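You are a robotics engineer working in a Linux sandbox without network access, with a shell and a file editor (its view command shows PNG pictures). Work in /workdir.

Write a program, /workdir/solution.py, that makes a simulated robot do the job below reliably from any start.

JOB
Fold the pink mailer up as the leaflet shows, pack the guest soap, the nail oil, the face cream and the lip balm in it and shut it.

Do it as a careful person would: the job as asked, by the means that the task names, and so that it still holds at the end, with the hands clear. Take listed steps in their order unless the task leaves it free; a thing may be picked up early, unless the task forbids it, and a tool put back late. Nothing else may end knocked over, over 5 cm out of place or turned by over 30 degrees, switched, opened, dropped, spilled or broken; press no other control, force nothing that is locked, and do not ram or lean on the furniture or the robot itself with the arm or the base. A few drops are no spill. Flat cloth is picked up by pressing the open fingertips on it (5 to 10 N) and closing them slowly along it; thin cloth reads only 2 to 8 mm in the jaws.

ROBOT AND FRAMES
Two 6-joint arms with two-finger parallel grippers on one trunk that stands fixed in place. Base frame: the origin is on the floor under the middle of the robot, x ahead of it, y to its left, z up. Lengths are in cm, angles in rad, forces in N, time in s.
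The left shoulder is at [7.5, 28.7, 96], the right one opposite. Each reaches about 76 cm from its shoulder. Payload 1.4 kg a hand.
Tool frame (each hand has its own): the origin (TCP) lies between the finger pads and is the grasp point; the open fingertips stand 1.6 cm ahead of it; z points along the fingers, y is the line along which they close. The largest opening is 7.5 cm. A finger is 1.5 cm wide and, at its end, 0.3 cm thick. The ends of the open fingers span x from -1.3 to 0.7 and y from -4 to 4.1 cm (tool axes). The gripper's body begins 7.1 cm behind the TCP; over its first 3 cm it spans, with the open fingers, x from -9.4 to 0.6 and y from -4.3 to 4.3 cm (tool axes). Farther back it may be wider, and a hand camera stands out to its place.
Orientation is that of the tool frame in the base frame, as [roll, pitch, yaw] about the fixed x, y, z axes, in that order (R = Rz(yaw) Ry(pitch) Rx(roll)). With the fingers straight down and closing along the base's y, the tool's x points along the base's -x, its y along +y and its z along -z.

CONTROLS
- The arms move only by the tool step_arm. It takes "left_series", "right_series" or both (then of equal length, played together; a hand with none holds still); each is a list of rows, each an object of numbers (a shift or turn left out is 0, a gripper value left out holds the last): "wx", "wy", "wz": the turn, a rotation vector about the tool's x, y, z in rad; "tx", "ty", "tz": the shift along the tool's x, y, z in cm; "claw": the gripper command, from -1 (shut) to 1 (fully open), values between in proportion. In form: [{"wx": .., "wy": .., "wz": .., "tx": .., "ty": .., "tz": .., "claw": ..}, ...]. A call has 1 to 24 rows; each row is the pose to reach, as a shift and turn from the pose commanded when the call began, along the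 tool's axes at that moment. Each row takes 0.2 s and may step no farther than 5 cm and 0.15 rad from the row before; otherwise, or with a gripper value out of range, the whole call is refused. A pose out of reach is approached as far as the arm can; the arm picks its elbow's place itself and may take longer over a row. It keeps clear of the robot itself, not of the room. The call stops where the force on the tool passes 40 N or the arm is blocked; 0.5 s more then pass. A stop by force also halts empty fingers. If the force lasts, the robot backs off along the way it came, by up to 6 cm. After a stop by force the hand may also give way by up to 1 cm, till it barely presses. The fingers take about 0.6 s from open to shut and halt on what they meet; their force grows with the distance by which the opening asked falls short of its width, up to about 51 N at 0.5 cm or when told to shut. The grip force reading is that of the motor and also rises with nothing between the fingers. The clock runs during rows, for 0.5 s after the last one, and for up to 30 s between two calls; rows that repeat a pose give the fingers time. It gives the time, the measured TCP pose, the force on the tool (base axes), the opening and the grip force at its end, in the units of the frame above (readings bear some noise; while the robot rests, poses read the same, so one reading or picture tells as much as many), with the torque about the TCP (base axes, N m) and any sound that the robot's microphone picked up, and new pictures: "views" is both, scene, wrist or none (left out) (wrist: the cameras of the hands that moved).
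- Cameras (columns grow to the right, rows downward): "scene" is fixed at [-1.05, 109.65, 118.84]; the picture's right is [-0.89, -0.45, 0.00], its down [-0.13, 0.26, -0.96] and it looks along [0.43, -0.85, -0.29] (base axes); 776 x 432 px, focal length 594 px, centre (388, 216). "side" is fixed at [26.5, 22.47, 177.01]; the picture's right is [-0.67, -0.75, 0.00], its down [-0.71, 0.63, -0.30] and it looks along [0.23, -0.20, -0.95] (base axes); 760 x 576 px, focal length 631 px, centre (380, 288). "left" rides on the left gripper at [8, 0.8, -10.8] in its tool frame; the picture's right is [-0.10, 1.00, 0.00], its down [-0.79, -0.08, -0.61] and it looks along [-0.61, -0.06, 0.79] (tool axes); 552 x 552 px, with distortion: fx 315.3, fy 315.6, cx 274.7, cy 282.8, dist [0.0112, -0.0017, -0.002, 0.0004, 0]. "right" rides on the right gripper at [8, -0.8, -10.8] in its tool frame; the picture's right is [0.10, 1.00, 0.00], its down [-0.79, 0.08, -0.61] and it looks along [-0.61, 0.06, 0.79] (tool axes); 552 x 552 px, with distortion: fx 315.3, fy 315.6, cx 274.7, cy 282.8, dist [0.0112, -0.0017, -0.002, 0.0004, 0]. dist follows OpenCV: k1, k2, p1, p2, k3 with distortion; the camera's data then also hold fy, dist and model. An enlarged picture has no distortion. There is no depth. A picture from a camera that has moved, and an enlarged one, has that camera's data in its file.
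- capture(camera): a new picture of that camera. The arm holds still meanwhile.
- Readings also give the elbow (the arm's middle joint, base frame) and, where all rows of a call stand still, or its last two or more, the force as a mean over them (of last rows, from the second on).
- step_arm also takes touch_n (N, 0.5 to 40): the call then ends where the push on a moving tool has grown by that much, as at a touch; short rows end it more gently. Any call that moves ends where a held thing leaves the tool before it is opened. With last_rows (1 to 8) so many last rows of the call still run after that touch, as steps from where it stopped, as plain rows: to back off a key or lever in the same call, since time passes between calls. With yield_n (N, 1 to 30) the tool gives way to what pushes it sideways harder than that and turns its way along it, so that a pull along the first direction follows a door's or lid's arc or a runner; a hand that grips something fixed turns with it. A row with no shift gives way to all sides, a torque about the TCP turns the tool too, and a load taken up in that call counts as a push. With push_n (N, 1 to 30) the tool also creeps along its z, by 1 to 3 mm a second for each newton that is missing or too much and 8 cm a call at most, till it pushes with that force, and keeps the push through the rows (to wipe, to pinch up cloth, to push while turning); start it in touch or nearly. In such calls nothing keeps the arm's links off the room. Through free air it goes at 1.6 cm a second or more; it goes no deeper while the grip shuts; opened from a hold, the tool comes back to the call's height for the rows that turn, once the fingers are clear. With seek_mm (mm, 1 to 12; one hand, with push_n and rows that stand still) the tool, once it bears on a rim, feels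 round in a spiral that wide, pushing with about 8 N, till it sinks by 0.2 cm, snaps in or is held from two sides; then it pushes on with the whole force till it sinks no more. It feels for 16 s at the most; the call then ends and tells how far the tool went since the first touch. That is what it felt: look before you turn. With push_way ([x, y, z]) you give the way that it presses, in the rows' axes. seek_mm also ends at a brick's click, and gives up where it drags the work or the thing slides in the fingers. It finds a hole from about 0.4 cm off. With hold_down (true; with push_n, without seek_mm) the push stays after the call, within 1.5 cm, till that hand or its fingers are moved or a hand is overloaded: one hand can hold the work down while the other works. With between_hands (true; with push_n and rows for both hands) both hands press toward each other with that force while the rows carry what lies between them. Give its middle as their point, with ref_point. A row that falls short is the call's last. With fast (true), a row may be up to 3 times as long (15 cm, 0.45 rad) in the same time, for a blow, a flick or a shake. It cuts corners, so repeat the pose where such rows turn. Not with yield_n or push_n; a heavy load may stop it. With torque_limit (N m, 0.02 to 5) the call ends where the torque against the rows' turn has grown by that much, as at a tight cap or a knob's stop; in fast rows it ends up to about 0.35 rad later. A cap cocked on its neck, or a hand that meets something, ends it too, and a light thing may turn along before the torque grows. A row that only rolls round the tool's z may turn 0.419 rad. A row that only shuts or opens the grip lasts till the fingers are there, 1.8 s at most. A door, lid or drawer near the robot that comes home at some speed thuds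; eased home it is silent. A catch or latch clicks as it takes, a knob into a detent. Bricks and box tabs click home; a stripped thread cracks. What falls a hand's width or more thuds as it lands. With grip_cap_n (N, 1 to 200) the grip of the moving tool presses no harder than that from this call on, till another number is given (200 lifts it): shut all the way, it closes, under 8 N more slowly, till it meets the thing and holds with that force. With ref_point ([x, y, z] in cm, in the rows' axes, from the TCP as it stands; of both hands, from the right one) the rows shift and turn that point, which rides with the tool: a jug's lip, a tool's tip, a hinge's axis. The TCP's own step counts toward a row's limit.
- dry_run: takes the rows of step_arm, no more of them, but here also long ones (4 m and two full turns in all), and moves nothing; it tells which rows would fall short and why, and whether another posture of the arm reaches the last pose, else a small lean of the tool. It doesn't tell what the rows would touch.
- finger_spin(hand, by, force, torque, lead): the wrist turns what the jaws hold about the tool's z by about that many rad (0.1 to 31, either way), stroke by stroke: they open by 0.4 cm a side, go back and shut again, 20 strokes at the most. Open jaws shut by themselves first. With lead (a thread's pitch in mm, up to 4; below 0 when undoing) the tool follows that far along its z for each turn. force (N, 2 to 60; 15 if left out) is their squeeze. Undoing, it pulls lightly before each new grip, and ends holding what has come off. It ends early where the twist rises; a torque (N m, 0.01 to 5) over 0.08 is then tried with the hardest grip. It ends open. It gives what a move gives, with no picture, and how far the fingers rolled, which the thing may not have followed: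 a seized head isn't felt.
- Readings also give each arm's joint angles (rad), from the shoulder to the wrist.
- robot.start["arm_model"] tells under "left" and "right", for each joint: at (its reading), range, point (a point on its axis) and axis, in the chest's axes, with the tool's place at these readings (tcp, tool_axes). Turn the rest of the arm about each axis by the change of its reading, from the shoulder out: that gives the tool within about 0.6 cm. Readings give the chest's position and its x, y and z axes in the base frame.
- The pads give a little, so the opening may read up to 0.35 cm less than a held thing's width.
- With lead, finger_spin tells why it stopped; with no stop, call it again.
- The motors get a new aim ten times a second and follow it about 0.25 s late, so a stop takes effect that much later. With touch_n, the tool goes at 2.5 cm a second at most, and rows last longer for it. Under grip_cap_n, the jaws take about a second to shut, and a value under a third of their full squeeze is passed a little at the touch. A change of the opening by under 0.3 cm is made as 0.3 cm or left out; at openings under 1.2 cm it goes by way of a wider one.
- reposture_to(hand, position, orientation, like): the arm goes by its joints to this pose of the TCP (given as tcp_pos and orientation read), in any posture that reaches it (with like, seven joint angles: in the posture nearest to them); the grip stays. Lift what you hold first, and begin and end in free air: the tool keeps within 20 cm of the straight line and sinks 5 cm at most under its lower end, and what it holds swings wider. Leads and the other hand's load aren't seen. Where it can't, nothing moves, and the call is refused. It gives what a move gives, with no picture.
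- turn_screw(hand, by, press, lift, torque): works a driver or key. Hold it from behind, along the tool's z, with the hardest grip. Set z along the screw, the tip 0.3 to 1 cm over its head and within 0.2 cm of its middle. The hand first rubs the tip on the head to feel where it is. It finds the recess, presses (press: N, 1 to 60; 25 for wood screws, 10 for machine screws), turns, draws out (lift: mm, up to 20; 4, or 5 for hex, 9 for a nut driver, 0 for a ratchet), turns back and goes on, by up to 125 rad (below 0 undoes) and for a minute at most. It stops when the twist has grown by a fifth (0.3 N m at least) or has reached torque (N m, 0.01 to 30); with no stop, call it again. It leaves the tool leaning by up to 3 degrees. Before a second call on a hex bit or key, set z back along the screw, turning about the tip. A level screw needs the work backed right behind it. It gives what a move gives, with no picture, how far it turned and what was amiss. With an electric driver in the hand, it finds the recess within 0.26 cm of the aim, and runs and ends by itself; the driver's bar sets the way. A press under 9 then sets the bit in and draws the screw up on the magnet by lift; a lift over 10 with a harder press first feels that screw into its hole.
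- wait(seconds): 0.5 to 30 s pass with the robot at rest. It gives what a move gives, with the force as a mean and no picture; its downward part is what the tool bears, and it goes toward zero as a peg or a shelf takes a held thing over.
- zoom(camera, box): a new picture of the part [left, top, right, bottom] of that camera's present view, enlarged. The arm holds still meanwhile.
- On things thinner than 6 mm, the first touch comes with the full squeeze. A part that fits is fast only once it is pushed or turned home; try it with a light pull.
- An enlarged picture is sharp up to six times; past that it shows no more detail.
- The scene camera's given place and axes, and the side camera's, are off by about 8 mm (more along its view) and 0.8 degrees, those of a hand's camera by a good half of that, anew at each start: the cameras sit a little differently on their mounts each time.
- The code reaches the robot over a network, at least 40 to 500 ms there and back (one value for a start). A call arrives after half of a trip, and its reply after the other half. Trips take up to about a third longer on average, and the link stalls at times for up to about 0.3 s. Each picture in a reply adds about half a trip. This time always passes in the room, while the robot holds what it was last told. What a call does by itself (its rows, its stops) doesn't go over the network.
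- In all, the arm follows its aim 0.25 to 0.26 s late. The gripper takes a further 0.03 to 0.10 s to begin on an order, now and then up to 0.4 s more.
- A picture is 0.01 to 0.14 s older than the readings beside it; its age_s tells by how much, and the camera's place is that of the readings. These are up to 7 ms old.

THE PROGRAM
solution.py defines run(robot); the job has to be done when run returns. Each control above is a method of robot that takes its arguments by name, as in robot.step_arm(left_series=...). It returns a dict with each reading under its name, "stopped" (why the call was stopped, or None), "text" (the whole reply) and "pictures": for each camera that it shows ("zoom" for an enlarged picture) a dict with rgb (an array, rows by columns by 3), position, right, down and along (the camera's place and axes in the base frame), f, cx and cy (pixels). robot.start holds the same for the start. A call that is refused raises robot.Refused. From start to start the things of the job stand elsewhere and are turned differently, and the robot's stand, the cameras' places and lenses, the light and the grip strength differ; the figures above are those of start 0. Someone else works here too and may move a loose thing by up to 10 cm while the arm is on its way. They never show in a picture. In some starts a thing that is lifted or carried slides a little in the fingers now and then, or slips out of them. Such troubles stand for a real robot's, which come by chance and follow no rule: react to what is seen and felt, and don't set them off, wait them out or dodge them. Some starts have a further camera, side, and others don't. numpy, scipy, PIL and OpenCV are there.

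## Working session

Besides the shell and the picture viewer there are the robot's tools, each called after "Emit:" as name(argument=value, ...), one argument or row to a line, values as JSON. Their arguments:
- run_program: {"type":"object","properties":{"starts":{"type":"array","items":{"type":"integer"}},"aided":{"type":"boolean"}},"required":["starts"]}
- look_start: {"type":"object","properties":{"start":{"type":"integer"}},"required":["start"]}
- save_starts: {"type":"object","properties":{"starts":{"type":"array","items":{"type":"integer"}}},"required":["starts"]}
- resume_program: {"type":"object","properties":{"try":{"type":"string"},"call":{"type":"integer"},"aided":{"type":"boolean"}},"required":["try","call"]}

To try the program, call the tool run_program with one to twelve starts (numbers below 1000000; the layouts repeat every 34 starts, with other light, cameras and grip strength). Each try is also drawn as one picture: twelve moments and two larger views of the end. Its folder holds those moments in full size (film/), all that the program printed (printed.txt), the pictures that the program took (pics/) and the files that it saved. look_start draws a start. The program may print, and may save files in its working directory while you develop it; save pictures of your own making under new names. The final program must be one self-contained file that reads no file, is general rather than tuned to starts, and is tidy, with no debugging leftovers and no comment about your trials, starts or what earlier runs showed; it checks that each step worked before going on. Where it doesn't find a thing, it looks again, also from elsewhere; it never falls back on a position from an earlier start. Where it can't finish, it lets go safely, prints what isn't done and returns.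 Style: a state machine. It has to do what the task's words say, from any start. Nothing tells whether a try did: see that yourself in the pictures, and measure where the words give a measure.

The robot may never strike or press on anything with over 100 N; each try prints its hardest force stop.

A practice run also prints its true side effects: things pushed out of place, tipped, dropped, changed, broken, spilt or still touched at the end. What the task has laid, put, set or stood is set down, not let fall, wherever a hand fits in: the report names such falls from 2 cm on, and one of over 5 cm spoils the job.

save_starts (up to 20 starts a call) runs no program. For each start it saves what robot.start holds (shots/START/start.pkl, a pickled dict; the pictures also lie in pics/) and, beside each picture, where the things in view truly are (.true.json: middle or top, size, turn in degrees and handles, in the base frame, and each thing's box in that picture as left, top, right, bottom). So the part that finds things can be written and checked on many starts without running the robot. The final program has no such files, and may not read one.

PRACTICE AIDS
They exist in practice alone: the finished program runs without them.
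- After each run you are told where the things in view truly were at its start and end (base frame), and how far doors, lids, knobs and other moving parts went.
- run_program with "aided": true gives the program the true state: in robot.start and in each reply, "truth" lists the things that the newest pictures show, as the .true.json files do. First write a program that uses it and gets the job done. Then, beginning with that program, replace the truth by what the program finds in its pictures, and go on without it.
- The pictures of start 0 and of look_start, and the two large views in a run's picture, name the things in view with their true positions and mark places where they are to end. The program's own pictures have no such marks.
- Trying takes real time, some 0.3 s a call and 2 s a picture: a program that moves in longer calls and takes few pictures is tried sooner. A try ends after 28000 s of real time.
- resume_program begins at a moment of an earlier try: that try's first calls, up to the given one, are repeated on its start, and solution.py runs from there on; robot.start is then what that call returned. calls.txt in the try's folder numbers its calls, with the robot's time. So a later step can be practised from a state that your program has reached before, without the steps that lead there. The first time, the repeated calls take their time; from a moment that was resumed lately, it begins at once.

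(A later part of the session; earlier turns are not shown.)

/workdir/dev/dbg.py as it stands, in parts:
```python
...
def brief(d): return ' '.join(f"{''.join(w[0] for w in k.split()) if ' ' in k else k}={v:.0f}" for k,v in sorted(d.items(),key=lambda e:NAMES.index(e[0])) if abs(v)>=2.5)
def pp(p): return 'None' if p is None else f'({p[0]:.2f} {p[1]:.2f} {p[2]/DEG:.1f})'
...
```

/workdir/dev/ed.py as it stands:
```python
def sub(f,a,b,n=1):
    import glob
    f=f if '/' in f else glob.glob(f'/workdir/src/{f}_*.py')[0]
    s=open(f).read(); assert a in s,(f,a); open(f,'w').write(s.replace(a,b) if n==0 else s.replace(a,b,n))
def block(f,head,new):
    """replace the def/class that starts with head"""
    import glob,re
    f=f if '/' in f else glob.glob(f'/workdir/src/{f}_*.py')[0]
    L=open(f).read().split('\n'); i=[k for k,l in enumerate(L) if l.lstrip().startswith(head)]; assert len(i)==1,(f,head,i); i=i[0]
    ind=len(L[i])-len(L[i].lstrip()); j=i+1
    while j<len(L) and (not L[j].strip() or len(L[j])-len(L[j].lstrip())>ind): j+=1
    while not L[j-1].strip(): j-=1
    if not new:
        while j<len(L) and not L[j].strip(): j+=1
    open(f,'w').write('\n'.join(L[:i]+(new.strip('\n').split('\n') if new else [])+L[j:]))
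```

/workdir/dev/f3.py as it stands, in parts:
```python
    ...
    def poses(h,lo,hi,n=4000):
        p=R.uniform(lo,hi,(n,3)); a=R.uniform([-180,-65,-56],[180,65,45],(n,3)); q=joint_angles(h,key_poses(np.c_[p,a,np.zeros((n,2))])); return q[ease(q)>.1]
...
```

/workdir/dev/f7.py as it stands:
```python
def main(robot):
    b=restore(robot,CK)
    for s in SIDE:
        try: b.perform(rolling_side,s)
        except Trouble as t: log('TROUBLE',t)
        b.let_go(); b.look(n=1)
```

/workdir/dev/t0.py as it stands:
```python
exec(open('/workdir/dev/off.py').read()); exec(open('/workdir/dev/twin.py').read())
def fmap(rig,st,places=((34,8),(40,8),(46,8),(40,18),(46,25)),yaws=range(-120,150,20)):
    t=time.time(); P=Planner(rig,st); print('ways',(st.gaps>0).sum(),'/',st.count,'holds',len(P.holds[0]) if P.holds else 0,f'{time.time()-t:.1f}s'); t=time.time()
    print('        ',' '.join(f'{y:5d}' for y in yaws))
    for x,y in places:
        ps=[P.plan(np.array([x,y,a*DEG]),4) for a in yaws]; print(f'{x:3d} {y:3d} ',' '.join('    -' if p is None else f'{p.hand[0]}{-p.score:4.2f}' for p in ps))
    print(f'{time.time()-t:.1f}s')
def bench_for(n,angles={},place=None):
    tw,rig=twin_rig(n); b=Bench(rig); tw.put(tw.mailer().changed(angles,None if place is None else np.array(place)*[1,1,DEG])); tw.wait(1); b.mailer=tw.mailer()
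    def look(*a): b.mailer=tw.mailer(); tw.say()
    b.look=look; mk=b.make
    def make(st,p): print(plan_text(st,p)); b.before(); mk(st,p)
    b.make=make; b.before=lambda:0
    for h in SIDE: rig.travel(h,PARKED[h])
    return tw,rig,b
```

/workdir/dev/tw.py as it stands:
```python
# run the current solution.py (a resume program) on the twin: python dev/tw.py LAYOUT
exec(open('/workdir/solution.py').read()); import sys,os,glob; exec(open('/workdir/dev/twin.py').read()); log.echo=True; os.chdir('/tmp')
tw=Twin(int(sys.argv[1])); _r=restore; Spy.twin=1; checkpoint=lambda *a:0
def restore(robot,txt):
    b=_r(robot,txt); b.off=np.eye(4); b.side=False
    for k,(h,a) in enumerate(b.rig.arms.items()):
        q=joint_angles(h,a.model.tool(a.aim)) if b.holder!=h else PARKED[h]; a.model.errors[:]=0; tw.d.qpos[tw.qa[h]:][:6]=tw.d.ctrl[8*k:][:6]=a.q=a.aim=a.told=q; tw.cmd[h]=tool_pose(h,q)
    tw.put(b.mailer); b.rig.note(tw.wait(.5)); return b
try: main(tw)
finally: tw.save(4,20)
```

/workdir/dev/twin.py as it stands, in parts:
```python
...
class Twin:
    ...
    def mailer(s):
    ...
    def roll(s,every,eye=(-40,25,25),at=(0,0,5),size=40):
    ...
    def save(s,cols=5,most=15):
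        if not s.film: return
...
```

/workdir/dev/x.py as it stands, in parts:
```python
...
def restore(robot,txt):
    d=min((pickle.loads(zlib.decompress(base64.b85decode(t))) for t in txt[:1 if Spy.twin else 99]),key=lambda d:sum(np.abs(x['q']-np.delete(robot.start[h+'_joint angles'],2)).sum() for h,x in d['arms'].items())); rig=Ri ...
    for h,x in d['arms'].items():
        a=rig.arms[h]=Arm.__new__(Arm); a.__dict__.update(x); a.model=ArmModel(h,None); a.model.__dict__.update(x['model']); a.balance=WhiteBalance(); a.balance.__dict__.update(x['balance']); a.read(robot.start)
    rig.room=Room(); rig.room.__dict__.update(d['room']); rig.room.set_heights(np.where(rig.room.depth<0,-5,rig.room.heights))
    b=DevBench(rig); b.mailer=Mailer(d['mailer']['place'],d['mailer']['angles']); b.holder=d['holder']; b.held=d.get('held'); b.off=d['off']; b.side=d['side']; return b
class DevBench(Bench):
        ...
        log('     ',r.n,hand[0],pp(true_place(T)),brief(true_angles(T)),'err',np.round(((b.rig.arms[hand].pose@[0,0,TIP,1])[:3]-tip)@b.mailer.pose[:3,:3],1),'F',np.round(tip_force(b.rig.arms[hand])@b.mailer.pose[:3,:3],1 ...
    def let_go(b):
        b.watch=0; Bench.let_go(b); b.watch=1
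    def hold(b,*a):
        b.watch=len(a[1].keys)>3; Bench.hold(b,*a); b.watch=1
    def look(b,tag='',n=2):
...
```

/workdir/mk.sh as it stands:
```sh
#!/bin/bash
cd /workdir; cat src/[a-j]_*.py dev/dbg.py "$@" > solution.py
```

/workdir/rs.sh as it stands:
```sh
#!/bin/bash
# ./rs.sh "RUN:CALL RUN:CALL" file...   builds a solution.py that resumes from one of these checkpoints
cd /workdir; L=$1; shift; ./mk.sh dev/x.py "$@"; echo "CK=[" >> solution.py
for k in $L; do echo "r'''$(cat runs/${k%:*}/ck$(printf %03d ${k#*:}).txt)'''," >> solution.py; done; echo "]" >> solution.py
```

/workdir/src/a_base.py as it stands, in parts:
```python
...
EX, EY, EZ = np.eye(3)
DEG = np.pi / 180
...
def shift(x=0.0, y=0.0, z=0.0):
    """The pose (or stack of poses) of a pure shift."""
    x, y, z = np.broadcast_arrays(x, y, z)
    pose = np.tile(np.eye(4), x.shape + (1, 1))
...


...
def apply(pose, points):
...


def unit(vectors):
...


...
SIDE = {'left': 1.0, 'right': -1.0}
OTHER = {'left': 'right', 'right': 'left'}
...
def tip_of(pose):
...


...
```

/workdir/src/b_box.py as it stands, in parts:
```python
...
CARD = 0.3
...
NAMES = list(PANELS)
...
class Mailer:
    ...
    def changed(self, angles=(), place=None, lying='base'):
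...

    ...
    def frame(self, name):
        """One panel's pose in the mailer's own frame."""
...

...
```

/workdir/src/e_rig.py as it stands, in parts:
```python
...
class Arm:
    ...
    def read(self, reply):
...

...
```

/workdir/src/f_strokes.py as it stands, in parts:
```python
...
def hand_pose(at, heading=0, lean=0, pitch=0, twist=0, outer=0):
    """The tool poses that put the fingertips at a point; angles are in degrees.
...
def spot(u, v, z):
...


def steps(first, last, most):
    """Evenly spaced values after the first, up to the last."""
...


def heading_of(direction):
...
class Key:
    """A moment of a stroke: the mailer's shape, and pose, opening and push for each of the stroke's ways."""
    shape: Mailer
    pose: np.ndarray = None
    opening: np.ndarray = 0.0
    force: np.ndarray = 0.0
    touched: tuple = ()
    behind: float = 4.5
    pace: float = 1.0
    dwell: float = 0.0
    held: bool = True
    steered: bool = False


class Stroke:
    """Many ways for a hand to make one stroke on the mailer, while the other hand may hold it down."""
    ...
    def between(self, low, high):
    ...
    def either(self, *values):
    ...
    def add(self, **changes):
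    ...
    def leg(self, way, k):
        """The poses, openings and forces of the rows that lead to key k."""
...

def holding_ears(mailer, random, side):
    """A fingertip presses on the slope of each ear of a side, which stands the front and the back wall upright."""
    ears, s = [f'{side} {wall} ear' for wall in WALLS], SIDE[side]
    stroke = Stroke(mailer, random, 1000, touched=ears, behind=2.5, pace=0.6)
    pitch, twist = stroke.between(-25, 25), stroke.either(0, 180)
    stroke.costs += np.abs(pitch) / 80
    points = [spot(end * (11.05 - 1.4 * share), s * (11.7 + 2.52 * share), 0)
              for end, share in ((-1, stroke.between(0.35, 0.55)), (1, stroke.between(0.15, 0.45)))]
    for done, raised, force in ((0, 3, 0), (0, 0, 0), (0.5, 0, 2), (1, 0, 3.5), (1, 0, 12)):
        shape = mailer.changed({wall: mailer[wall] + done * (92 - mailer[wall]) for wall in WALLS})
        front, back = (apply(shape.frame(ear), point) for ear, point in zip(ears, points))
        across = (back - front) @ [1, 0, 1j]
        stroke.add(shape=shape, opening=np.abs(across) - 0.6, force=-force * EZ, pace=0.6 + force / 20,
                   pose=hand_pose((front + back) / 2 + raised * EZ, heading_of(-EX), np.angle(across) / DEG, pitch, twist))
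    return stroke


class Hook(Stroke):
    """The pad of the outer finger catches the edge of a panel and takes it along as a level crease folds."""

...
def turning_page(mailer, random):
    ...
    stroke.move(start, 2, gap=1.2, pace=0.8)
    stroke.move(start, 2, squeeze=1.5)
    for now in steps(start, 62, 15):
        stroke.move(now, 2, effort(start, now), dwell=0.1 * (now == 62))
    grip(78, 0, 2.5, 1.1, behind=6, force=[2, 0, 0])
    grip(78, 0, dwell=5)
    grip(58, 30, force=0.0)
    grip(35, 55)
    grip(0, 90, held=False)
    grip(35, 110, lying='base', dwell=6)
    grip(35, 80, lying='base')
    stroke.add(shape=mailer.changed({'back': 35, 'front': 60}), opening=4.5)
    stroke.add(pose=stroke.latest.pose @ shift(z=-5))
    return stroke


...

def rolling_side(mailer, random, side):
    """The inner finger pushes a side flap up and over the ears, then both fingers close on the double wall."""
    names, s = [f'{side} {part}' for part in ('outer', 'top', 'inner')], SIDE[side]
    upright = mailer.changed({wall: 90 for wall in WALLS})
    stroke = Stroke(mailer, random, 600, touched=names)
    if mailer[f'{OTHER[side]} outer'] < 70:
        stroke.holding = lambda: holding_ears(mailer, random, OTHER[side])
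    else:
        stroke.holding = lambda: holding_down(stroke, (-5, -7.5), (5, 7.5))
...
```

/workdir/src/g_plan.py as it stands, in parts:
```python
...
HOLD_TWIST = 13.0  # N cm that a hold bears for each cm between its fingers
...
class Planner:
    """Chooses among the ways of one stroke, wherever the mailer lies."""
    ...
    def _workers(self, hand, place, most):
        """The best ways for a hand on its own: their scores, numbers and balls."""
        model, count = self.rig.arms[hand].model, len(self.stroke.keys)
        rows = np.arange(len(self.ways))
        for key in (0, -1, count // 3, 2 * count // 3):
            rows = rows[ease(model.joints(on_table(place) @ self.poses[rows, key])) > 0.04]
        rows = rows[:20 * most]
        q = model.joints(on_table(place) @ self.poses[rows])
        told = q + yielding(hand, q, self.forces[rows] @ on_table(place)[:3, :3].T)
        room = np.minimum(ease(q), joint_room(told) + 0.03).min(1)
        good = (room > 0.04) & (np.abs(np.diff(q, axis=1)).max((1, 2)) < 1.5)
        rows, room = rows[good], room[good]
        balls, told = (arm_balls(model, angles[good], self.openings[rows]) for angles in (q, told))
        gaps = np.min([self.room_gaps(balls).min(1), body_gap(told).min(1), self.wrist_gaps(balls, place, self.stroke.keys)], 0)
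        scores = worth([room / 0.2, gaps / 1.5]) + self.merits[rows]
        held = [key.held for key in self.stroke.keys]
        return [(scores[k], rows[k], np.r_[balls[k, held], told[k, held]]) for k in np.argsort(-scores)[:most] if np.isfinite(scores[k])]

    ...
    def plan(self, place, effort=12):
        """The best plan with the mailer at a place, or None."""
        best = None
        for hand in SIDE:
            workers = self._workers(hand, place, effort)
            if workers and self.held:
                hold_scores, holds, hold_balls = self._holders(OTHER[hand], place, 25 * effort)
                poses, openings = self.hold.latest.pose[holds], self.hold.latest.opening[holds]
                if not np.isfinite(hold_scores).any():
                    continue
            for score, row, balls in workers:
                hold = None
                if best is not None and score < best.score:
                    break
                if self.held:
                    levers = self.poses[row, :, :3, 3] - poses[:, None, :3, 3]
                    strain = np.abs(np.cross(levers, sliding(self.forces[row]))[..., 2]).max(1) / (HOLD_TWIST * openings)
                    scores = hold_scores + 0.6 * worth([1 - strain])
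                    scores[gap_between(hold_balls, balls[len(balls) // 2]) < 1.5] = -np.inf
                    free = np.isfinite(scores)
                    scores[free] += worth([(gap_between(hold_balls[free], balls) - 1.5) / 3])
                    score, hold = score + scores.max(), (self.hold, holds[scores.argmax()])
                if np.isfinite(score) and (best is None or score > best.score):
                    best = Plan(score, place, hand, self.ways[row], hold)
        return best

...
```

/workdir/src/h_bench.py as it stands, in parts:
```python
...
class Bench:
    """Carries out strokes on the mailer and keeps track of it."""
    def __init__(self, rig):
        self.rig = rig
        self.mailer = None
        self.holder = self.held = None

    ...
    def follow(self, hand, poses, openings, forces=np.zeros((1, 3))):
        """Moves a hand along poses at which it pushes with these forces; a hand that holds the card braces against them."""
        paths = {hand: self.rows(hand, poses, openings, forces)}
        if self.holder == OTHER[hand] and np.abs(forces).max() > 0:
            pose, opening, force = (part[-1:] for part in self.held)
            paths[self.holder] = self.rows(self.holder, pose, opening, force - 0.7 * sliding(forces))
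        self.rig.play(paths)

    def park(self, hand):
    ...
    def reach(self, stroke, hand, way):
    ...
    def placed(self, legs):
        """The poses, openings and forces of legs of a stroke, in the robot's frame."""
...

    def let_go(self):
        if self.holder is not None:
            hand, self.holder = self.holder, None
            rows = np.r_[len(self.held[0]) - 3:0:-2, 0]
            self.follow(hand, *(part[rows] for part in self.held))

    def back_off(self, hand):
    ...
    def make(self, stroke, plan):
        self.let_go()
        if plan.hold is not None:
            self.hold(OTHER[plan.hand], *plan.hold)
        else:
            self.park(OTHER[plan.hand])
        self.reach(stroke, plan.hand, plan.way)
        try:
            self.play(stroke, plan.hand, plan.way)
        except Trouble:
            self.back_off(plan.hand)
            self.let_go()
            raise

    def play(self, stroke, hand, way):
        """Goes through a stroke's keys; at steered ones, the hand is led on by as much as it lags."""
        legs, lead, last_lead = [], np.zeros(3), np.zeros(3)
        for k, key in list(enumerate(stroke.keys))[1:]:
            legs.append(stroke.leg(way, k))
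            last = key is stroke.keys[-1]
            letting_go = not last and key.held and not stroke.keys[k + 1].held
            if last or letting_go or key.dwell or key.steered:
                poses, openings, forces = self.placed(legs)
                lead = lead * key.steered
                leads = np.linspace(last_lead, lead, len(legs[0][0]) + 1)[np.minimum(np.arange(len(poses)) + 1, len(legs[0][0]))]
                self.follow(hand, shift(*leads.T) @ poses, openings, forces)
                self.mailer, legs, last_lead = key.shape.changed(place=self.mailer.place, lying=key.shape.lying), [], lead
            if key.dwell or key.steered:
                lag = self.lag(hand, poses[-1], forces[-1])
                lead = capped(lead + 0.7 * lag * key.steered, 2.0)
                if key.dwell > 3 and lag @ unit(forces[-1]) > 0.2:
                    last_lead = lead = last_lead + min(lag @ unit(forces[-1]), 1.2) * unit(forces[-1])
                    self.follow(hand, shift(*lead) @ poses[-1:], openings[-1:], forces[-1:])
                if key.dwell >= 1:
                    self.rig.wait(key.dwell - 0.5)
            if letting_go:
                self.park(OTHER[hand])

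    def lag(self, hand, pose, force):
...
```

```bash
cd /workdir && cat > /tmp/e.py <<'E'
exec(open('/workdir/dev/ed.py').read())
block('f','def holding_ears','''
def holding_ears(mailer, random, side):
    """A fingertip presses on the slope of each ear of a side, which stands the front and the back wall upright."""
    ears, s = [f'{side} {wall} ear' for wall in WALLS], SIDE[side]
    stroke = Stroke(mailer, random, 1000, touched=ears, behind=2.5)
    pitch, twist = stroke.between(-25, 25), stroke.either(0, 180)
    stroke.costs += np.abs(pitch) / 80
    points = [spot(end * (11.05 - 1.4 * share), s * (11.7 + 2.52 * share), 0)
              for end, share in ((-1, stroke.between(0.35, 0.55)), (1, stroke.between(0.15, 0.45)))]
    for swung, righted, raised, force in ((0, 0, 3, 0), (0, 0, 0, 0), (0.1, 0.3, 0, 1.5), (0.8, 0.8, 0, 3), (1, 1, 0, 4), (1, 1, 0, 12)):
        shape = mailer.changed({name: mailer[name] + share * (goal - mailer[name])
                                for names, goal, share in ((ears, 115, swung), (WALLS, 92, righted)) for name in names})
        front, back = (apply(shape.frame(ear), point) for ear, point in zip(ears, points))
        way = unit(front - back)
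        stroke.add(shape=shape, opening=np.linalg.norm(front - back, axis=1) - 0.6, force=force * np.array([0, -0.1 * s, -1]),
                   pose=hand_pose((front + back) / 2 + raised * EZ, heading_of(way.T), -np.arcsin(way[:, 2]) / DEG, pitch, twist),
                   pace=0.6 + force / 20)
    return stroke
''')
E
python /tmp/e.py; ./rs.sh "037_start18:284" dev/f7.py; time timeout 500 python dev/tw.py 18 2>&1 | cut -c1-190
```

```text
   plan left -1.23 [-0.5,21.6,5.0] up[-5,5,7] cam[-9,-3,-4] hold [0.2,-7.4,4.9] up[-1,-3,9] cam[0,-10,-3] 3.4 call 0
      4 r (34.95 23.98 -8.7) front=76 back=90 lfe=85 lbe=81 lo=15 lw=14 rfe=87 rbe=107 ro=28 err [-1.4  0.1 -0.7] F [  1.1   0.4 -10.6] jaw 3.44
      8 l (34.53 23.68 -6.1) front=73 back=63 lfe=100 lbe=97 lo=93 lt=9 li=6 lw=14 rfe=59 rbe=88 ro=20 err [ 0.1  0.2 -0.1] F [-0.1 -1.5 -0.9] jaw 4.99
      10 l (34.53 23.70 -6.0) front=62 back=60 lfe=116 lbe=114 lo=103 lt=21 li=10 lw=14 rfe=64 rbe=88 ro=21 err [ 0.2  0.9 -0.1] F [ 0.1 -2.5 -1.1] jaw 4.99
      12 l (34.54 23.70 -6.0) front=46 back=44 lfe=133 lbe=130 lo=115 lt=29 li=11 lw=14 rfe=64 rbe=88 ro=21 err [ 0.3  1.2 -0. ] F [-0.3 -2.3 -0.9] jaw 4.99
      14 l (34.54 23.70 -6.0) front=42 back=40 lfe=142 lbe=139 lo=121 lt=60 li=11 lw=14 rfe=64 rbe=88 ro=21 err [0.6 0.4 0.5] F [ 1.2  0.1 -5.1] jaw 5.0
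      16 l (34.54 23.70 -6.0) front=39 back=37 lfe=147 lbe=145 lo=124 lt=88 li=11 lw=14 rfe=64 rbe=88 ro=21 err [ 1.  -1.   0.9] F [  3.4   4.1 -10.3] jaw 5.02
      18 l (34.54 23.70 -6.0) front=38 back=36 lfe=147 lbe=146 lo=125 lt=92 li=8 lw=14 rfe=64 rbe=88 ro=21 err [ 1.6 -3.3  1.7] F [  6.1   8.4 -18.1] jaw 5.05
TROUBLE the left hand has lost the card
34s  true (34.51 23.64 -5.5) front=56 back=39 lfe=91 lbe=95 lo=86 lt=53 li=5 lw=14 rfe=64 rbe=87 ro=24 | est base=-6 
     fit (-0.13 -0.14 0.2) lid=3 lo=-4
TROUBLE the hands cannot get at the mailer
36s  true (34.22 22.53 -0.7) front=57 back=47 lfe=89 lbe=86 lo=67 lt=48 li=3 lw=14 rfe=65 rbe=87 ro=25 | est  
     fit (-0.01 0.01 0.0) 
real	1m5.012s
user	1m7.083s
sys	0m0.424s
```

```bash
cd /workdir && for s in 15 2; do grep -v 'track\|CHECK\|  fit' runs/037_start$s/log.txt | sed -n '/raising_front (96/,$p' | grep -v "jaw 3.[45]\|jaw 0.2\|plan" | sed 's/([^)]*)//; s/ lw=[0-9]*//; s/ jaw.*//' | cut -c5-130 | head -17; done; sed -n 1,3p dev/twin.py | cut -c1-250; grep -o 'friction="[^"]*"' dev/twin.py
```

```text
aising_front 
  true  front=74 back=74 lfe=86 rfe=86 rbe=83 ro=29 | est lbe=79 lo=27 li=4 
  317 r  front=91 back=74 lfe=86 lbe=81 lo=27 rfe=86 rbe=83 ro=29 err [-0.2 -0.2 -0.4] F [0.9 0.1 0.4]
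  320 r  front=77 back=74 lfe=86 lbe=81 lo=27 rfe=86 err [ 0.1 -0.1 -0. ] F [-0.1 -0.2  0.1]
  true  front=77 back=74 lfe=86 lbe=81 lo=27 rfe=86 | est rbe=83 ro=29 
aising_back 
  330 l  front=77 back=90 lid=4 lfe=86 lbe=80 lo=20 rfe=86 rbe=83 ro=28 err [-0.1 -0.   0.3] F [-0.5 -0.1 -1.4]
  333 l  front=77 back=73 lfe=86 lbe=80 lo=22 rfe=86 rbe=83 ro=28 err [-0.2  0.  -0.1] F [-0.   0.1 -0.1]
  true  front=77 back=73 lfe=86 lbe=80 lo=22 rfe=86 rbe=83 ro=28 | est  
olling_side 
  true  front=76 back=71 lfe=86 rfe=86 rbe=83 ro=28 | est lbe=79 lo=22 
  359 l  front=76 lfe=104 lbe=106 lo=93 lt=58 li=22 rfe=86 rbe=83 ro=28 err [-0.1 -0.3  0. ] F [ 0.2  0.7 -1.6]
  361 l  front=76 lfe=101 lbe=103 lo=93 lt=48 li=60 rfe=86 rbe=83 ro=28 err [-0.1 -0.1  0. ] F [ 0.2  1.5 -1.9]
  363 l  front=76 lfe=99 lbe=98 lo=92 lt=39 li=86 rfe=86 rbe=83 ro=28 err [-0.2 -0.1  0.4] F [ 0.7  1.9 -4. ]
  365 l  front=76 lfe=95 lbe=96 lo=91 lt=36 li=94 rfe=86 rbe=83 ro=28 err [-0.1 -0.6  1.1] F [ 0.9  2.4 -6. ]
  367 l  front=76 lfe=90 lbe=89 lo=89 lt=30 li=109 rfe=86 rbe=83 ro=28 err [ 0.2 -0.5  1.3] F [ 1.4  1.7 -5.8]
  369 l  front=76 lfe=90 lbe=89 lo=90 lt=30 li=114 rfe=86 rbe=83 ro=28 err [ 0.  -1.   1.6] F [ 1.7  2.1 -6.7]
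aising_front 
  285 r  front=92 back=72 lfe=86 lbe=82 lo=28 rfe=87 rbe=84 ro=29 err [-0.2 -0.4 -0.2] F [ 2.1  0.2 -0.8]
  288 r  front=74 back=72 lfe=86 lbe=82 lo=28 rfe=85 rbe=84 ro=29 err [-0.  -0.3 -0.5] F [-0.2 -0.3  0.4]
  true  front=74 back=72 lfe=86 lbe=82 lo=28 rfe=85 rbe=84 ro=29 | est ri=3 
aising_back 
  298 l  front=74 back=90 lid=15 lbe=82 rfe=85 rbe=84 ro=27 err [ 1.   0.3 -0.1] F [-2.4 -0.2  1.1]
  301 l  front=74 back=84 rfe=85 rbe=85 ro=27 err [-0.1 -0.1 -0.3] F [-0.7  0.1  1.9]
  true  front=74 back=84 rfe=85 rbe=85 ro=27 | est lfe=86 lbe=82 lo=22 
olling_side 
  311 l  front=74 back=82 lfe=101 lbe=97 lo=91 lt=62 li=17 rfe=85 rbe=85 ro=27 err [-0.2 -0.1  0.2] F [ 1.2 -0.3 -4.4]
  313 l  front=74 back=82 lfe=98 lbe=92 lo=91 lt=55 li=56 rfe=85 rbe=85 ro=27 err [-0.2  0.1  0. ] F [ 1.4  0.9 -4.7]
  315 l  front=74 back=82 lfe=93 lbe=90 lo=90 lt=48 li=84 rfe=85 rbe=85 ro=27 err [-0.1  0.2  0.1] F [ 1.   1.8 -4.1]
  317 l  front=74 back=82 lfe=89 lbe=89 lo=88 lt=44 li=98 rfe=85 rbe=85 ro=27 err [-0.1 -0.2  0.3] F [ 2.   3.4 -6.2]
BLE a move was cut short: stopped in row 4 : the held thing left the tool; the commanded pose is now the measured one
  true  front=76 back=78 lfe=86 lbe=83 lo=54 lt=31 li=63 rfe=85 rbe=84 ro=27 | est 
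olling_side 
  true  front=75 back=74 lfe=86 lo=50 li=60 rfe=85 rbe=84 ro=27 | est lbe=82 lt=33 
"""My own rough physics stand-in (for designing moves). usage: exec after solution.py"""
import mujoco, os, sys, pickle, copy
sys.path.insert(0,'/workdir/dev'); from cam import true_things
friction=".999 .999 .001"
friction=".004 1"
friction="{PAR["
friction="{PAR["
friction="{PAR['mu_t']} .005 .0001"
```

```bash
cd /workdir && grep -n "^PAR" dev/*.py | cut -c1-250; cat > dev/r.py <<'E'
exec(open('/workdir/dev/t0.py').read())
exec(os.environ.get('X',''))
def trial(k,verbose=0):
    R=np.random.default_rng(k); A={'front':R.uniform(*W),'back':R.uniform(*W),**{f'{s} {w} ear':R.uniform(*EA) for s in SIDE for w in WALLS},'left outer':29,'right outer':RO}
    tw,rig,b=bench_for(4,A,(38,14,0)); b.mailer.place[:2]+=(e:=R.normal(0,.2,2)); st=rolling_side(b.mailer,R,'left'); p=Planner(rig,st).plan(b.mailer.place); out=[]; f=b.follow
    def follow(hand,poses,*a):
        f(hand,poses,*a); m=tw.mailer(); out.append(pp(m.place-[38,14,0])+f' tilt {m.tilt:.0f} '+brief({n:m[n] for n in NAMES})+str(np.round(tip_of(rig.arms[hand].pose)-tip_of(poses[-1]),1)))
    b.follow=follow
    if verbose: tw.roll(.4,(-40,-10,20))
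    try: Bench.make(b,st,p)
    except Trouble as t: out.append(str(t))
    print(k,brief(A)[:45],np.round(e,2),p.hand[0],'\n  '+'\n  '.join(out if verbose else out[:2]+out[-2:-1]))
    if verbose: tw.save(5,20)
W=globals().get('W',(70,82)); EA=globals().get('EA',(80,90)); RO=globals().get('RO',29)
for k in range(int(sys.argv[1]),int(sys.argv[2])): trial(k,len(sys.argv)>3)
E
python - <<'E'
exec(open('/workdir/dev/ed.py').read())
sub('f',"(ears, 115, swung)","(ears, EARG, swung)"); sub('f',"-0.1 * s, -1]","-BIAS * s, -1]")
E
./mk.sh; X="EARG=93;BIAS=.2" timeout 280 python dev/r.py 0 4 | cut -c1-170 & X="EARG=93;BIAS=.2;RO=0" timeout 280 python dev/r.py 4 8 | cut -c1-170; wait
```

```text
dev/twin.py:6:PAR=dict(sb=.57,My=.75,Ms=.65,K=.42,rho=.03,mu_f=1.0,mu_t=.7,mu_c=.6,neg=-100,k0=.54,k1=.65)
dev/twin.py:7:PAR.update(eval('dict('+os.environ.get('PAR','')+')'))
0 front=78 back=73 lfe=80 lbe=80 lo=29 rfe=88 r [0.26 0.19] l 
  (-0.01 0.00 -0.0) tilt 0 front=82 back=86 lfe=80 lbe=80 lo=27 rfe=112 rbe=123 ro=27[-0.1  2.2 -0.2]
  (-0.02 -0.02 -0.0) tilt 0 front=80 back=86 lfe=90 lbe=90 lo=90 lt=18 li=13 rfe=111 rbe=135 ro=27[ 0.  -0.1  0. ]
  (-0.65 0.72 -3.1) tilt 0 front=83 back=80 lfe=90 lbe=90 lo=90 lt=70 li=111 rfe=70 rbe=97 ro=23[-0.1  0.6  0. ]
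1 front=76 back=81 lfe=81 lbe=89 lo=29 rfe=83 r [-0.11  0.12] l 
  (-0.00 -0.00 -0.0) tilt 0 front=89 back=86 lfe=81 lbe=89 lo=27 rfe=118 rbe=121 ro=27[ 0.1  2.  -0.3]
  (0.01 -0.08 -0.1) tilt 0 front=70 back=81 lfe=91 lbe=90 lo=90 lt=17 li=13 rfe=140 rbe=87 ro=26[ 0.1 -0.1  0.1]
  (0.00 0.33 0.1) tilt 0 front=70 back=80 lfe=90 lbe=89 lo=90 lt=53 li=120 rfe=132 rbe=87 ro=24[0.5 0.1 0.6]
2 front=73 back=74 lfe=88 lbe=81 lo=29 rfe=86 r [-0.07  0.15] l 
  (-0.00 0.00 -0.0) tilt 0 front=90 back=87 lfe=88 lbe=81 lo=27 rfe=122 rbe=126 ro=27[ 0.1  2.8 -0.3]
  (-0.01 -0.02 -0.0) tilt 0 front=92 back=88 lfe=90 lbe=90 lo=90 lt=19 li=13 rfe=122 rbe=125 ro=27[-0.  -0.1  0. ]
  (-0.31 0.14 -0.1) tilt 2 front=85 back=84 lfe=89 lbe=89 lo=89 lt=77 li=103 rfe=73 rbe=88 ro=23[-0.3 -0.  -0.4]
3 front=71 back=73 lfe=88 lbe=86 lo=29 rfe=81 r [-0.4  -0.05] l 
  (-0.00 -0.00 -0.0) tilt 0 front=87 back=79 lfe=88 lbe=86 lo=27 rfe=119 rbe=115 ro=27[ 0.2  2.3 -0.1]
  (-0.10 -0.54 0.4) tilt 0 front=62 back=68 lfe=95 lbe=95 lo=92 lt=13 li=11 rfe=138 rbe=87 ro=26[ 0.  -0.3  0.1]
  (-0.10 -0.05 0.7) tilt 0 front=63 back=69 lfe=89 lbe=89 lo=89 lt=37 li=116 rfe=128 rbe=87 ro=21[ 0.6 -0.8  0.9]
4 front=81 back=76 lfe=90 lbe=81 lo=29 rfe=86 r [-0.12  0.03] l 
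  (-0.00 0.00 0.0) tilt 0 front=92 back=89 lfe=90 lbe=81 lo=25 rfe=120 rbe=123[ 0.1  2.3 -0.3]
  (-0.01 -0.01 0.0) tilt 0 front=86 back=92 lfe=90 lbe=90 lo=89 lt=19 li=17 lw=-4 rfe=133 rbe=125[-0. -0. -0.]
  (-0.09 0.39 -0.3) tilt 0 front=77 back=79 lfe=90 lbe=90 lo=90 lt=58 li=120 rfe=144 rbe=86[0.1 0.4 0.2]
5 front=80 back=80 lfe=85 lbe=83 lo=29 rfe=81 r [-0.11 -0.16] l 
  (-0.00 0.01 -0.0) tilt 0 front=91 back=88 lfe=85 lbe=83 lo=25 rfe=116 rbe=124[ 0.3  2.1 -0.4]
  (-0.09 -0.18 0.4) tilt 0 front=80 back=89 lfe=90 lbe=90 lo=90 lt=19 li=12 rfe=143 rbe=113[-0.1 -0.  -0. ]
  (-0.16 0.18 0.1) tilt 0 front=78 back=80 lfe=90 lbe=90 lo=90 lt=59 li=119 rfe=145 rbe=80[0.1 0.4 0.2]
6 front=76 back=74 lfe=84 lbe=84 lo=29 rfe=90 r [0.2  0.27] l 
  (-0.01 0.00 -0.0) tilt 0 front=83 back=88 lfe=84 lbe=84 lo=27 rfe=116 rbe=121[-0.1  2.3 -0.2]
  (-0.96 -9.47 1.8) tilt 1 front=79 back=65 lfe=83 lbe=86 lo=50 lt=5 li=4 rfe=93 rbe=89[-0.6 -0.4 -0.3]
  (-1.74 -8.86 -1.1) tilt 1 front=77 back=63 lfe=83 lbe=86 li=71 rfe=92 rbe=89[ 1.  -0.8  1.4]
7 front=78 back=81 lfe=88 lbe=82 lo=29 rfe=83 r [0.01 0.27] l 
  (-0.00 -0.00 -0.0) tilt 0 front=90 back=88 lfe=88 lbe=82 lo=27 rfe=117 rbe=127[ 0.3  2.  -0.4]
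  (-0.07 -0.09 0.5) tilt 0 front=77 back=89 lfe=90 lbe=90 lo=90 lt=17 li=12 rfe=144 rbe=108[-0.1 -0.1  0. ]
  (-0.09 0.57 -0.2) tilt 0 front=73 back=80 lfe=90 lbe=89 lo=90 lt=54 li=120 rfe=132 rbe=90[0.4 0.2 0.5]
```

```bash
cd /workdir && cat > /tmp/e.py <<'E'
exec(open('/workdir/dev/ed.py').read())
sub('f',"    held: bool = True\n","    held: int = -1  # the key that the other hand's hold has come to; 0 without a hold\n")
sub('f',"held=False","held=0",0)
block('f','def holding_ears','')
block('f','def rolling_side','''
def holding_ears(work, side):
    """The fingers pinch the two ears of a side to each other, which keeps the front and the back wall as they are."""
    stroke = Stroke(work.mailer, work.random, 600, touched=[name for name in NAMES if side in name and 'wing' not in name], behind=7.5)
    pitch, flip = stroke.between(-40, 40), stroke.either(1, -1)
    stroke.costs += np.abs(pitch) / 150
    grip = hand_pose((0, 9 * SIDE[side], 3.0), 0, 0, pitch, 90 - 90 * flip) @ shift(0.6, 0, 1.7)
    stroke.add(pose=shift(z=6.5) @ grip, opening=3.5)
    stroke.add(pose=shift(z=1.2) @ grip)
    stroke.add(pose=grip, opening=1.5)
    stroke.add(opening=0.0 if work.mailer[f'{side} outer'] < 70 else 0.6, pace=0.3)
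    stroke.add(force=-15 * EZ, pace=1.3)
    return stroke


def standing_walls(stroke, side):
    """A fingertip presses on the slope of each ear of a side, which stands the front and the back wall upright."""
    mailer, ears = stroke.mailer, [f'{side} {wall} ear' for wall in WALLS]
    pitch, twist = stroke.between(-25, 25), stroke.either(0, 180)
    stroke.costs += np.abs(pitch) / 100
    points = [spot(end * (11.05 - 1.4 * share), SIDE[side] * (11.7 + 2.52 * share), 0)
              for end, share in ((-1, stroke.between(0.35, 0.55)), (1, stroke.between(0.15, 0.45)))]

    def move(share, force=0.0, raised=0.0, **changes):
        shape = mailer.changed({wall: mailer[wall] + share * (92 - mailer[wall]) for wall in WALLS})
        front, back = (apply(shape.frame(ear), point) for ear, point in zip(ears, points))
        way = unit(front - back)
        pose = hand_pose((front + back) / 2 + raised * EZ, heading_of(way.T), -np.arcsin(way[:, 2]) / DEG, pitch, twist)
        stroke.add(shape=shape, pose=pose, opening=np.linalg.norm(front - back, axis=1) - 0.6, force=-force * EZ, **changes)

    move(0, raised=3, touched=ears, behind=2.5, held=1)
    move(0, raised=0.5, pace=0.7, steered=True)
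    move(0.5, 1.5, pace=0.4)
    move(1, 3)
    move(1, 4)
    move(1, raised=4, steered=False, held=-1, pace=1.0)


def rolling_side(mailer, random, side):
    """The inner finger pushes a side flap up and over the ears, then both fingers close on the double wall."""
    names, s = [f'{side} {part}' for part in ('outer', 'top', 'inner')], SIDE[side]
    upright = mailer.changed({wall: 90 for wall in WALLS})
    stroke = Stroke(mailer, random, 2500)
    stroke.holding = lambda: holding_ears(stroke, OTHER[side])
    standing_walls(stroke, side)
    u, pitch, twist, slant = stroke.between(-1, 1.5), stroke.between(-45, 45), stroke.either(0, 180), stroke.between(15, 40)

    def move(angles, push, opening=5.0, offset=0j, **changes):
        shape, rise = upright.changed(zip(names, angles)), sum(angles)
        lean = slant * np.interp(rise, [100, 220], [1, 0])
        edge = shape.frame(names[2]) @ [0, s * 21.37, -CARD / 2, 1]
        tip = complex(s * edge[1], edge[2]) + offset - 1.3 * np.exp(1j * np.maximum(90 - lean, rise) * DEG)
        force = 1j * push * np.exp(1j * rise * DEG)
        pose = hand_pose(spot(u, s * tip.real, tip.imag), heading_of(s * EY), lean, pitch, twist, -opening / 2 - np.interp(rise, [150, 190], [0.3, 0]))
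        stroke.add(shape=shape, pose=pose, opening=opening, force=[0, s * force.real, force.imag], **changes)

    start = np.array([mailer[name] for name in names])
    move(start, 0, 0, 2.5 + 4j, touched=names, behind=4.5, pace=1.4)
    move(start, 0, 0, 2.0, pace=1.0)
    for now in np.r_[start[0], steps(start[0], 90, 15)]:
        move((now, *start[1:] + 5 * (now > start[0])), 0.8, np.interp(now, [45, 90], [0, 5]), pace=0.8)
    move((91, 22, 8), 1.6, pace=0.7, steered=True)
    move((91, 45, 12), 1.8)
    move((90, 70, 16), 2.0)
    move((89, 88, 25), 2.0)
    move((89, 92, 45), 2.2)
    move((90, 92, 62), 2.5)
    move((90, 90, 75), 2.5, 2.8)
    move((90, 90, 90), 2, 1.5, touched=[name for name in NAMES if side in name], steered=False)
    move((90, 90, 90), 0, 0.9, dwell=2)
    move((90, 90, 90), 0, 4.0, -1.5, pace=1.0)
    move((90, 90, 90), 0, 4.0, -1.5 + 7j)
    return stroke
''')
sub('g',"held = [key.held for key in self.stroke.keys]","held = [bool(key.held) for key in self.stroke.keys]")
sub('g',"/ (HOLD_TWIST * openings)","/ (HOLD_TWIST * np.maximum(openings, 2))")
block('h','def hold(','''
    def hold(self, upto):
        """The holding hand goes on to this key of its stroke."""
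        stroke, way = self.holding
        legs = [stroke.leg(way, k) for k in range(len(self.held) + 1, upto % len(stroke.keys) + 1)]
        self.held.extend(self.placed([leg]) for leg in legs)
        self.follow(self.holder, *self.placed(legs))
''')
block('h','def let_go','''
    def let_go(self):
        hand, legs, self.holder, self.held = self.holder, self.held, None, []
        if legs:
            self.follow(hand, *(np.concatenate(part)[-2::-1] for part in zip(*legs)))
''')
sub('h',"(part[-1:] for part in self.held)","(part[-1:] for part in self.held[-1])")
sub('h',"self.holder = self.held = None","self.holder, self.holding, self.held = None, None, []")
sub('h','''            self.hold(OTHER[plan.hand], *plan.hold)
''','''            self.reach(plan.hold[0], OTHER[plan.hand], plan.hold[1])
            self.holder, self.holding = OTHER[plan.hand], plan.hold
            self.hold(stroke.keys[0].held)
''')
sub('h',"letting_go = not last and key.held and not stroke.keys[k + 1].held","held = key.held if last else stroke.keys[k + 1].held")
sub('h',"if last or letting_go or","if last or held != key.held or")
sub('h','''            if letting_go:
                self.park(OTHER[hand])
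''','''            if held and held != key.held:
                self.hold(held)
            elif held != key.held:
                self.park(OTHER[hand])
''')
sub('/workdir/dev/x.py',"b.watch=len(a[1].keys)>3;","b.watch=len(b.holding[0].keys)>3;")
sub('/workdir/dev/x.py',"b.held=d.get('held');","b.held=d['held'] if b.holder else [];")
E
python /tmp/e.py; ./mk.sh; sed -i 's/out\[:2\]+out\[-2:-1\]/out[4:6]+out[-2:-1]/' dev/r.py; timeout 280 python dev/r.py 0 4 | cut -c1-170 & timeout 280 python dev/r.py 4 8 | cut -c1-170; wait
```

```text
4 front=81 back=76 lfe=90 lbe=81 lo=29 rfe=86 r [-0.12  0.03] l 
  (-0.00 -0.01 0.0) tilt 0 front=85 back=78 lfe=91 lbe=80 lo=27 rfe=86 rbe=84 ro=27[-0.1  0.3 -0. ]
  (-0.03 -0.01 -0.1) tilt 0 front=87 back=79 lfe=91 lbe=80 lo=27 rfe=90 rbe=83 ro=27[-0.2 -0.  -0.4]
  (-0.39 -0.13 -0.0) tilt 0 front=92 back=78 lfe=90 lbe=90 lo=90 lt=59 li=119 rfe=91 rbe=79 ro=23[ 0.1 -0.1  0.1]
5 front=80 back=80 lfe=85 lbe=83 lo=29 rfe=81 r [-0.11 -0.16] l 
  (0.00 -0.00 -0.0) tilt 0 front=84 back=81 lfe=85 lbe=82 lo=27 rfe=80 rbe=84 ro=27[-0.   0.4  0. ]
  (0.00 -0.03 0.0) tilt 0 front=85 back=82 lfe=88 lbe=84 lo=27 rfe=90 rbe=90 ro=27[-0.3  0.1 -0.1]
  (-0.35 -0.16 0.9) tilt 0 front=90 back=82 lfe=90 lbe=90 lo=89 lt=77 li=103 rfe=90 rbe=87 ro=22[0.  0.1 0.1]
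6 front=76 back=74 lfe=84 lbe=84 lo=29 rfe=90 r [0.2  0.27] l 
  (0.00 -0.00 -0.0) tilt 0 front=76 back=77 lfe=84 lbe=86 lo=27 rfe=90 rbe=86 ro=27[-0.6  0.3  0.1]
  (-0.07 0.10 -0.6) tilt 0 front=77 back=78 lfe=85 lbe=89 lo=27 rfe=90 rbe=90 ro=27[-0.4 -0.1 -0.3]
  (-0.25 0.06 0.1) tilt 0 front=81 back=82 lfe=89 lbe=89 lo=89 lt=77 li=103 rfe=90 rbe=90 ro=22[-0.1 -0.1 -0. ]
7 front=78 back=81 lfe=88 lbe=82 lo=29 rfe=83 r [0.01 0.27] l 
  (-0.00 -0.00 0.0) tilt 0 front=83 back=80 lfe=88 lbe=82 lo=27 rfe=83 rbe=89 ro=27[-0.   0.3 -0.2]
  (-0.08 0.12 -0.4) tilt 0 front=85 back=81 lfe=90 lbe=82 lo=27 rfe=90 rbe=90 ro=27[-0.4 -0.1 -0.3]
  (-0.19 0.08 -0.0) tilt 0 front=88 back=84 lfe=90 lbe=90 lo=89 lt=77 li=104 rfe=90 rbe=90 ro=23[-0.1 -0.1  0. ]
0 front=78 back=73 lfe=80 lbe=80 lo=29 rfe=88 r [0.26 0.19] l 
  (0.00 -0.00 -0.0) tilt 0 front=78 back=78 lfe=80 lbe=80 lo=27 rfe=88 rbe=89 ro=27[-0.8  0.4  0.2]
  (-0.05 0.03 -0.4) tilt 0 front=80 back=80 lfe=81 lbe=81 lo=27 rfe=90 rbe=90 ro=27[-0.3 -0.2 -0.3]
  (-0.22 -0.00 0.3) tilt 0 front=83 back=83 lfe=89 lbe=89 lo=89 lt=77 li=103 rfe=90 rbe=90 ro=23[-0.2 -0.1  0. ]
1 front=76 back=81 lfe=81 lbe=89 lo=29 rfe=83 r [-0.11  0.12] l 
  (-0.00 -0.00 0.0) tilt 0 front=83 back=81 lfe=81 lbe=90 lo=27 rfe=83 rbe=84 ro=27[ 0.3  0.3 -0.1]
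  (-0.00 0.03 -0.0) tilt 0 front=85 back=82 lfe=83 lbe=92 lo=27 rfe=90 rbe=87 ro=27[-0.3 -0.1 -0.1]
  (-0.24 -0.04 0.5) tilt 0 front=90 back=82 lfe=90 lbe=90 lo=89 lt=78 li=103 rfe=90 rbe=87 ro=22[-0.  -0.1  0.1]
2 front=73 back=74 lfe=88 lbe=81 lo=29 rfe=86 r [-0.07  0.15] l 
  (-0.00 -0.00 -0.0) tilt 0 front=79 back=74 lfe=88 lbe=80 lo=27 rfe=86 rbe=87 ro=27[0.4 0.4 0.3]
  (-0.07 0.03 -0.5) tilt 0 front=82 back=76 lfe=89 lbe=80 lo=27 rfe=90 rbe=87 ro=27[-0.3 -0.1 -0.4]
  (-0.21 -0.04 -0.4) tilt 0 front=86 back=76 lfe=90 lbe=90 lo=90 lt=57 li=120 rfe=91 rbe=85 ro=24[ 0.3 -0.2  0.2]
3 front=71 back=73 lfe=88 lbe=86 lo=29 rfe=81 r [-0.4  -0.05] l 
  (0.00 -0.00 -0.0) tilt 0 front=79 back=73 lfe=91 lbe=87 lo=27 rfe=81 rbe=84 ro=27[0.7 0.1 0.5]
  (-0.02 -0.00 0.0) tilt 0 front=81 back=74 lfe=93 lbe=90 lo=27 rfe=90 rbe=84 ro=27[-0.2  0.  -0.3]
  (-0.53 -0.02 1.2) tilt 0 front=87 back=76 lfe=90 lbe=90 lo=90 lt=56 li=120 rfe=89 rbe=84 ro=19[0.3 0.  0.2]
```

```bash
cd /workdir && sed -n 56,60p dev/twin.py | cut -c1-330; sed -n 69,75p dev/twin.py | cut -c1-420;  timeout 280 python dev/r.py 2 3 v | cut -c1-170 | head -8
```

```text
            a=Arm(h,s.st); s.mount[h]=a.model.camera_mount; d.qpos[s.qa[h]:][:8]=d.ctrl[8*k:][:8]=[*a.q,.0375,.0375]; s.cmd[h]=tool_pose(h,a.q); s.claw[h]=1
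        t=T['pink mailer']; s.put(Mailer([*t['centre'][:2],(t['yaw']+90)*DEG])); s.start=dict(s.st,**s.rep()); s.every=None
    def put(s,ml):
        a=s.m.joint('box').qposadr[0]; p=ml.place; s.d.qpos[a:a+7]=[p[0]/100,p[1]/100,.7415,np.cos(p[2]/2),0,0,np.sin(p[2]/2)]
        s.d.qpos[s.ci]=ml.angles[1:]; s.m.qpos_spring[s.ci]=.9*ml.angles[1:]; s.mx=1.7*ml.angles[1:]; mujoco.mj_forward(s.m,s.d)
    def tick(s):
        for k,h in enumerate(SIDE):
            c=s.d.ctrl[8*k+6:][:2]; c+=np.clip(((s.claw[h]+1)*.01875 if s.claw[h]>-1 else -.002)-c,-.00125,.00125)
        mujoco.mj_step(s.m,s.d,10); th=s.d.qpos[s.ci]; p=s.m.qpos_spring[s.ci]; y=12*DEG
        s.mx=np.maximum(s.mx,th); sb=np.maximum(14*DEG,PAR['sb']*s.mx*np.minimum(s.mx/(80*DEG),1)); p=np.clip(p,th-sb,th+sb); p=p+np.maximum(th-.8*sb-p,0)*.02/7
        s.m.qpos_spring[s.ci]=p; s.m.jnt_stiffness[s.cj]=s.k0/sb
        if s.every and s.d.time>=s.next: s.next=s.d.time+s.every; s.snap()
2 front=73 back=74 lfe=88 lbe=81 lo=29 rfe=86 r [-0.07  0.15] l 
  (0.00 0.00 -0.0) tilt 0 front=73 back=73 lfe=88 lbe=81 lo=27 rfe=86 rbe=87 ro=27[-0.3  0.1 -0.2]
  (0.00 0.00 -0.0) tilt 0 front=73 back=73 lfe=88 lbe=81 lo=27 rfe=86 rbe=87 ro=27[-0.1 -0.1 -0.1]
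  (0.00 -0.00 0.0) tilt 0 front=75 back=73 lfe=88 lbe=81 lo=27 rfe=86 rbe=87 ro=27[-0.1  0.1 -0.1]
  (-0.00 -0.00 0.0) tilt 0 front=78 back=73 lfe=88 lbe=80 lo=27 rfe=86 rbe=87 ro=27[0.2 0.2 0.2]
  (-0.00 -0.00 -0.0) tilt 0 front=79 back=74 lfe=88 lbe=80 lo=27 rfe=86 rbe=87 ro=27[0.4 0.4 0.3]
  (-0.07 0.03 -0.5) tilt 0 front=82 back=76 lfe=89 lbe=80 lo=27 rfe=90 rbe=87 ro=27[-0.3 -0.1 -0.4]
  (-0.23 -0.05 -0.1) tilt 0 front=86 back=72 lfe=90 lbe=91 lo=90 lt=22 li=13 rfe=90 rbe=85 ro=25[ 0.2 -0.1  0.2]
```

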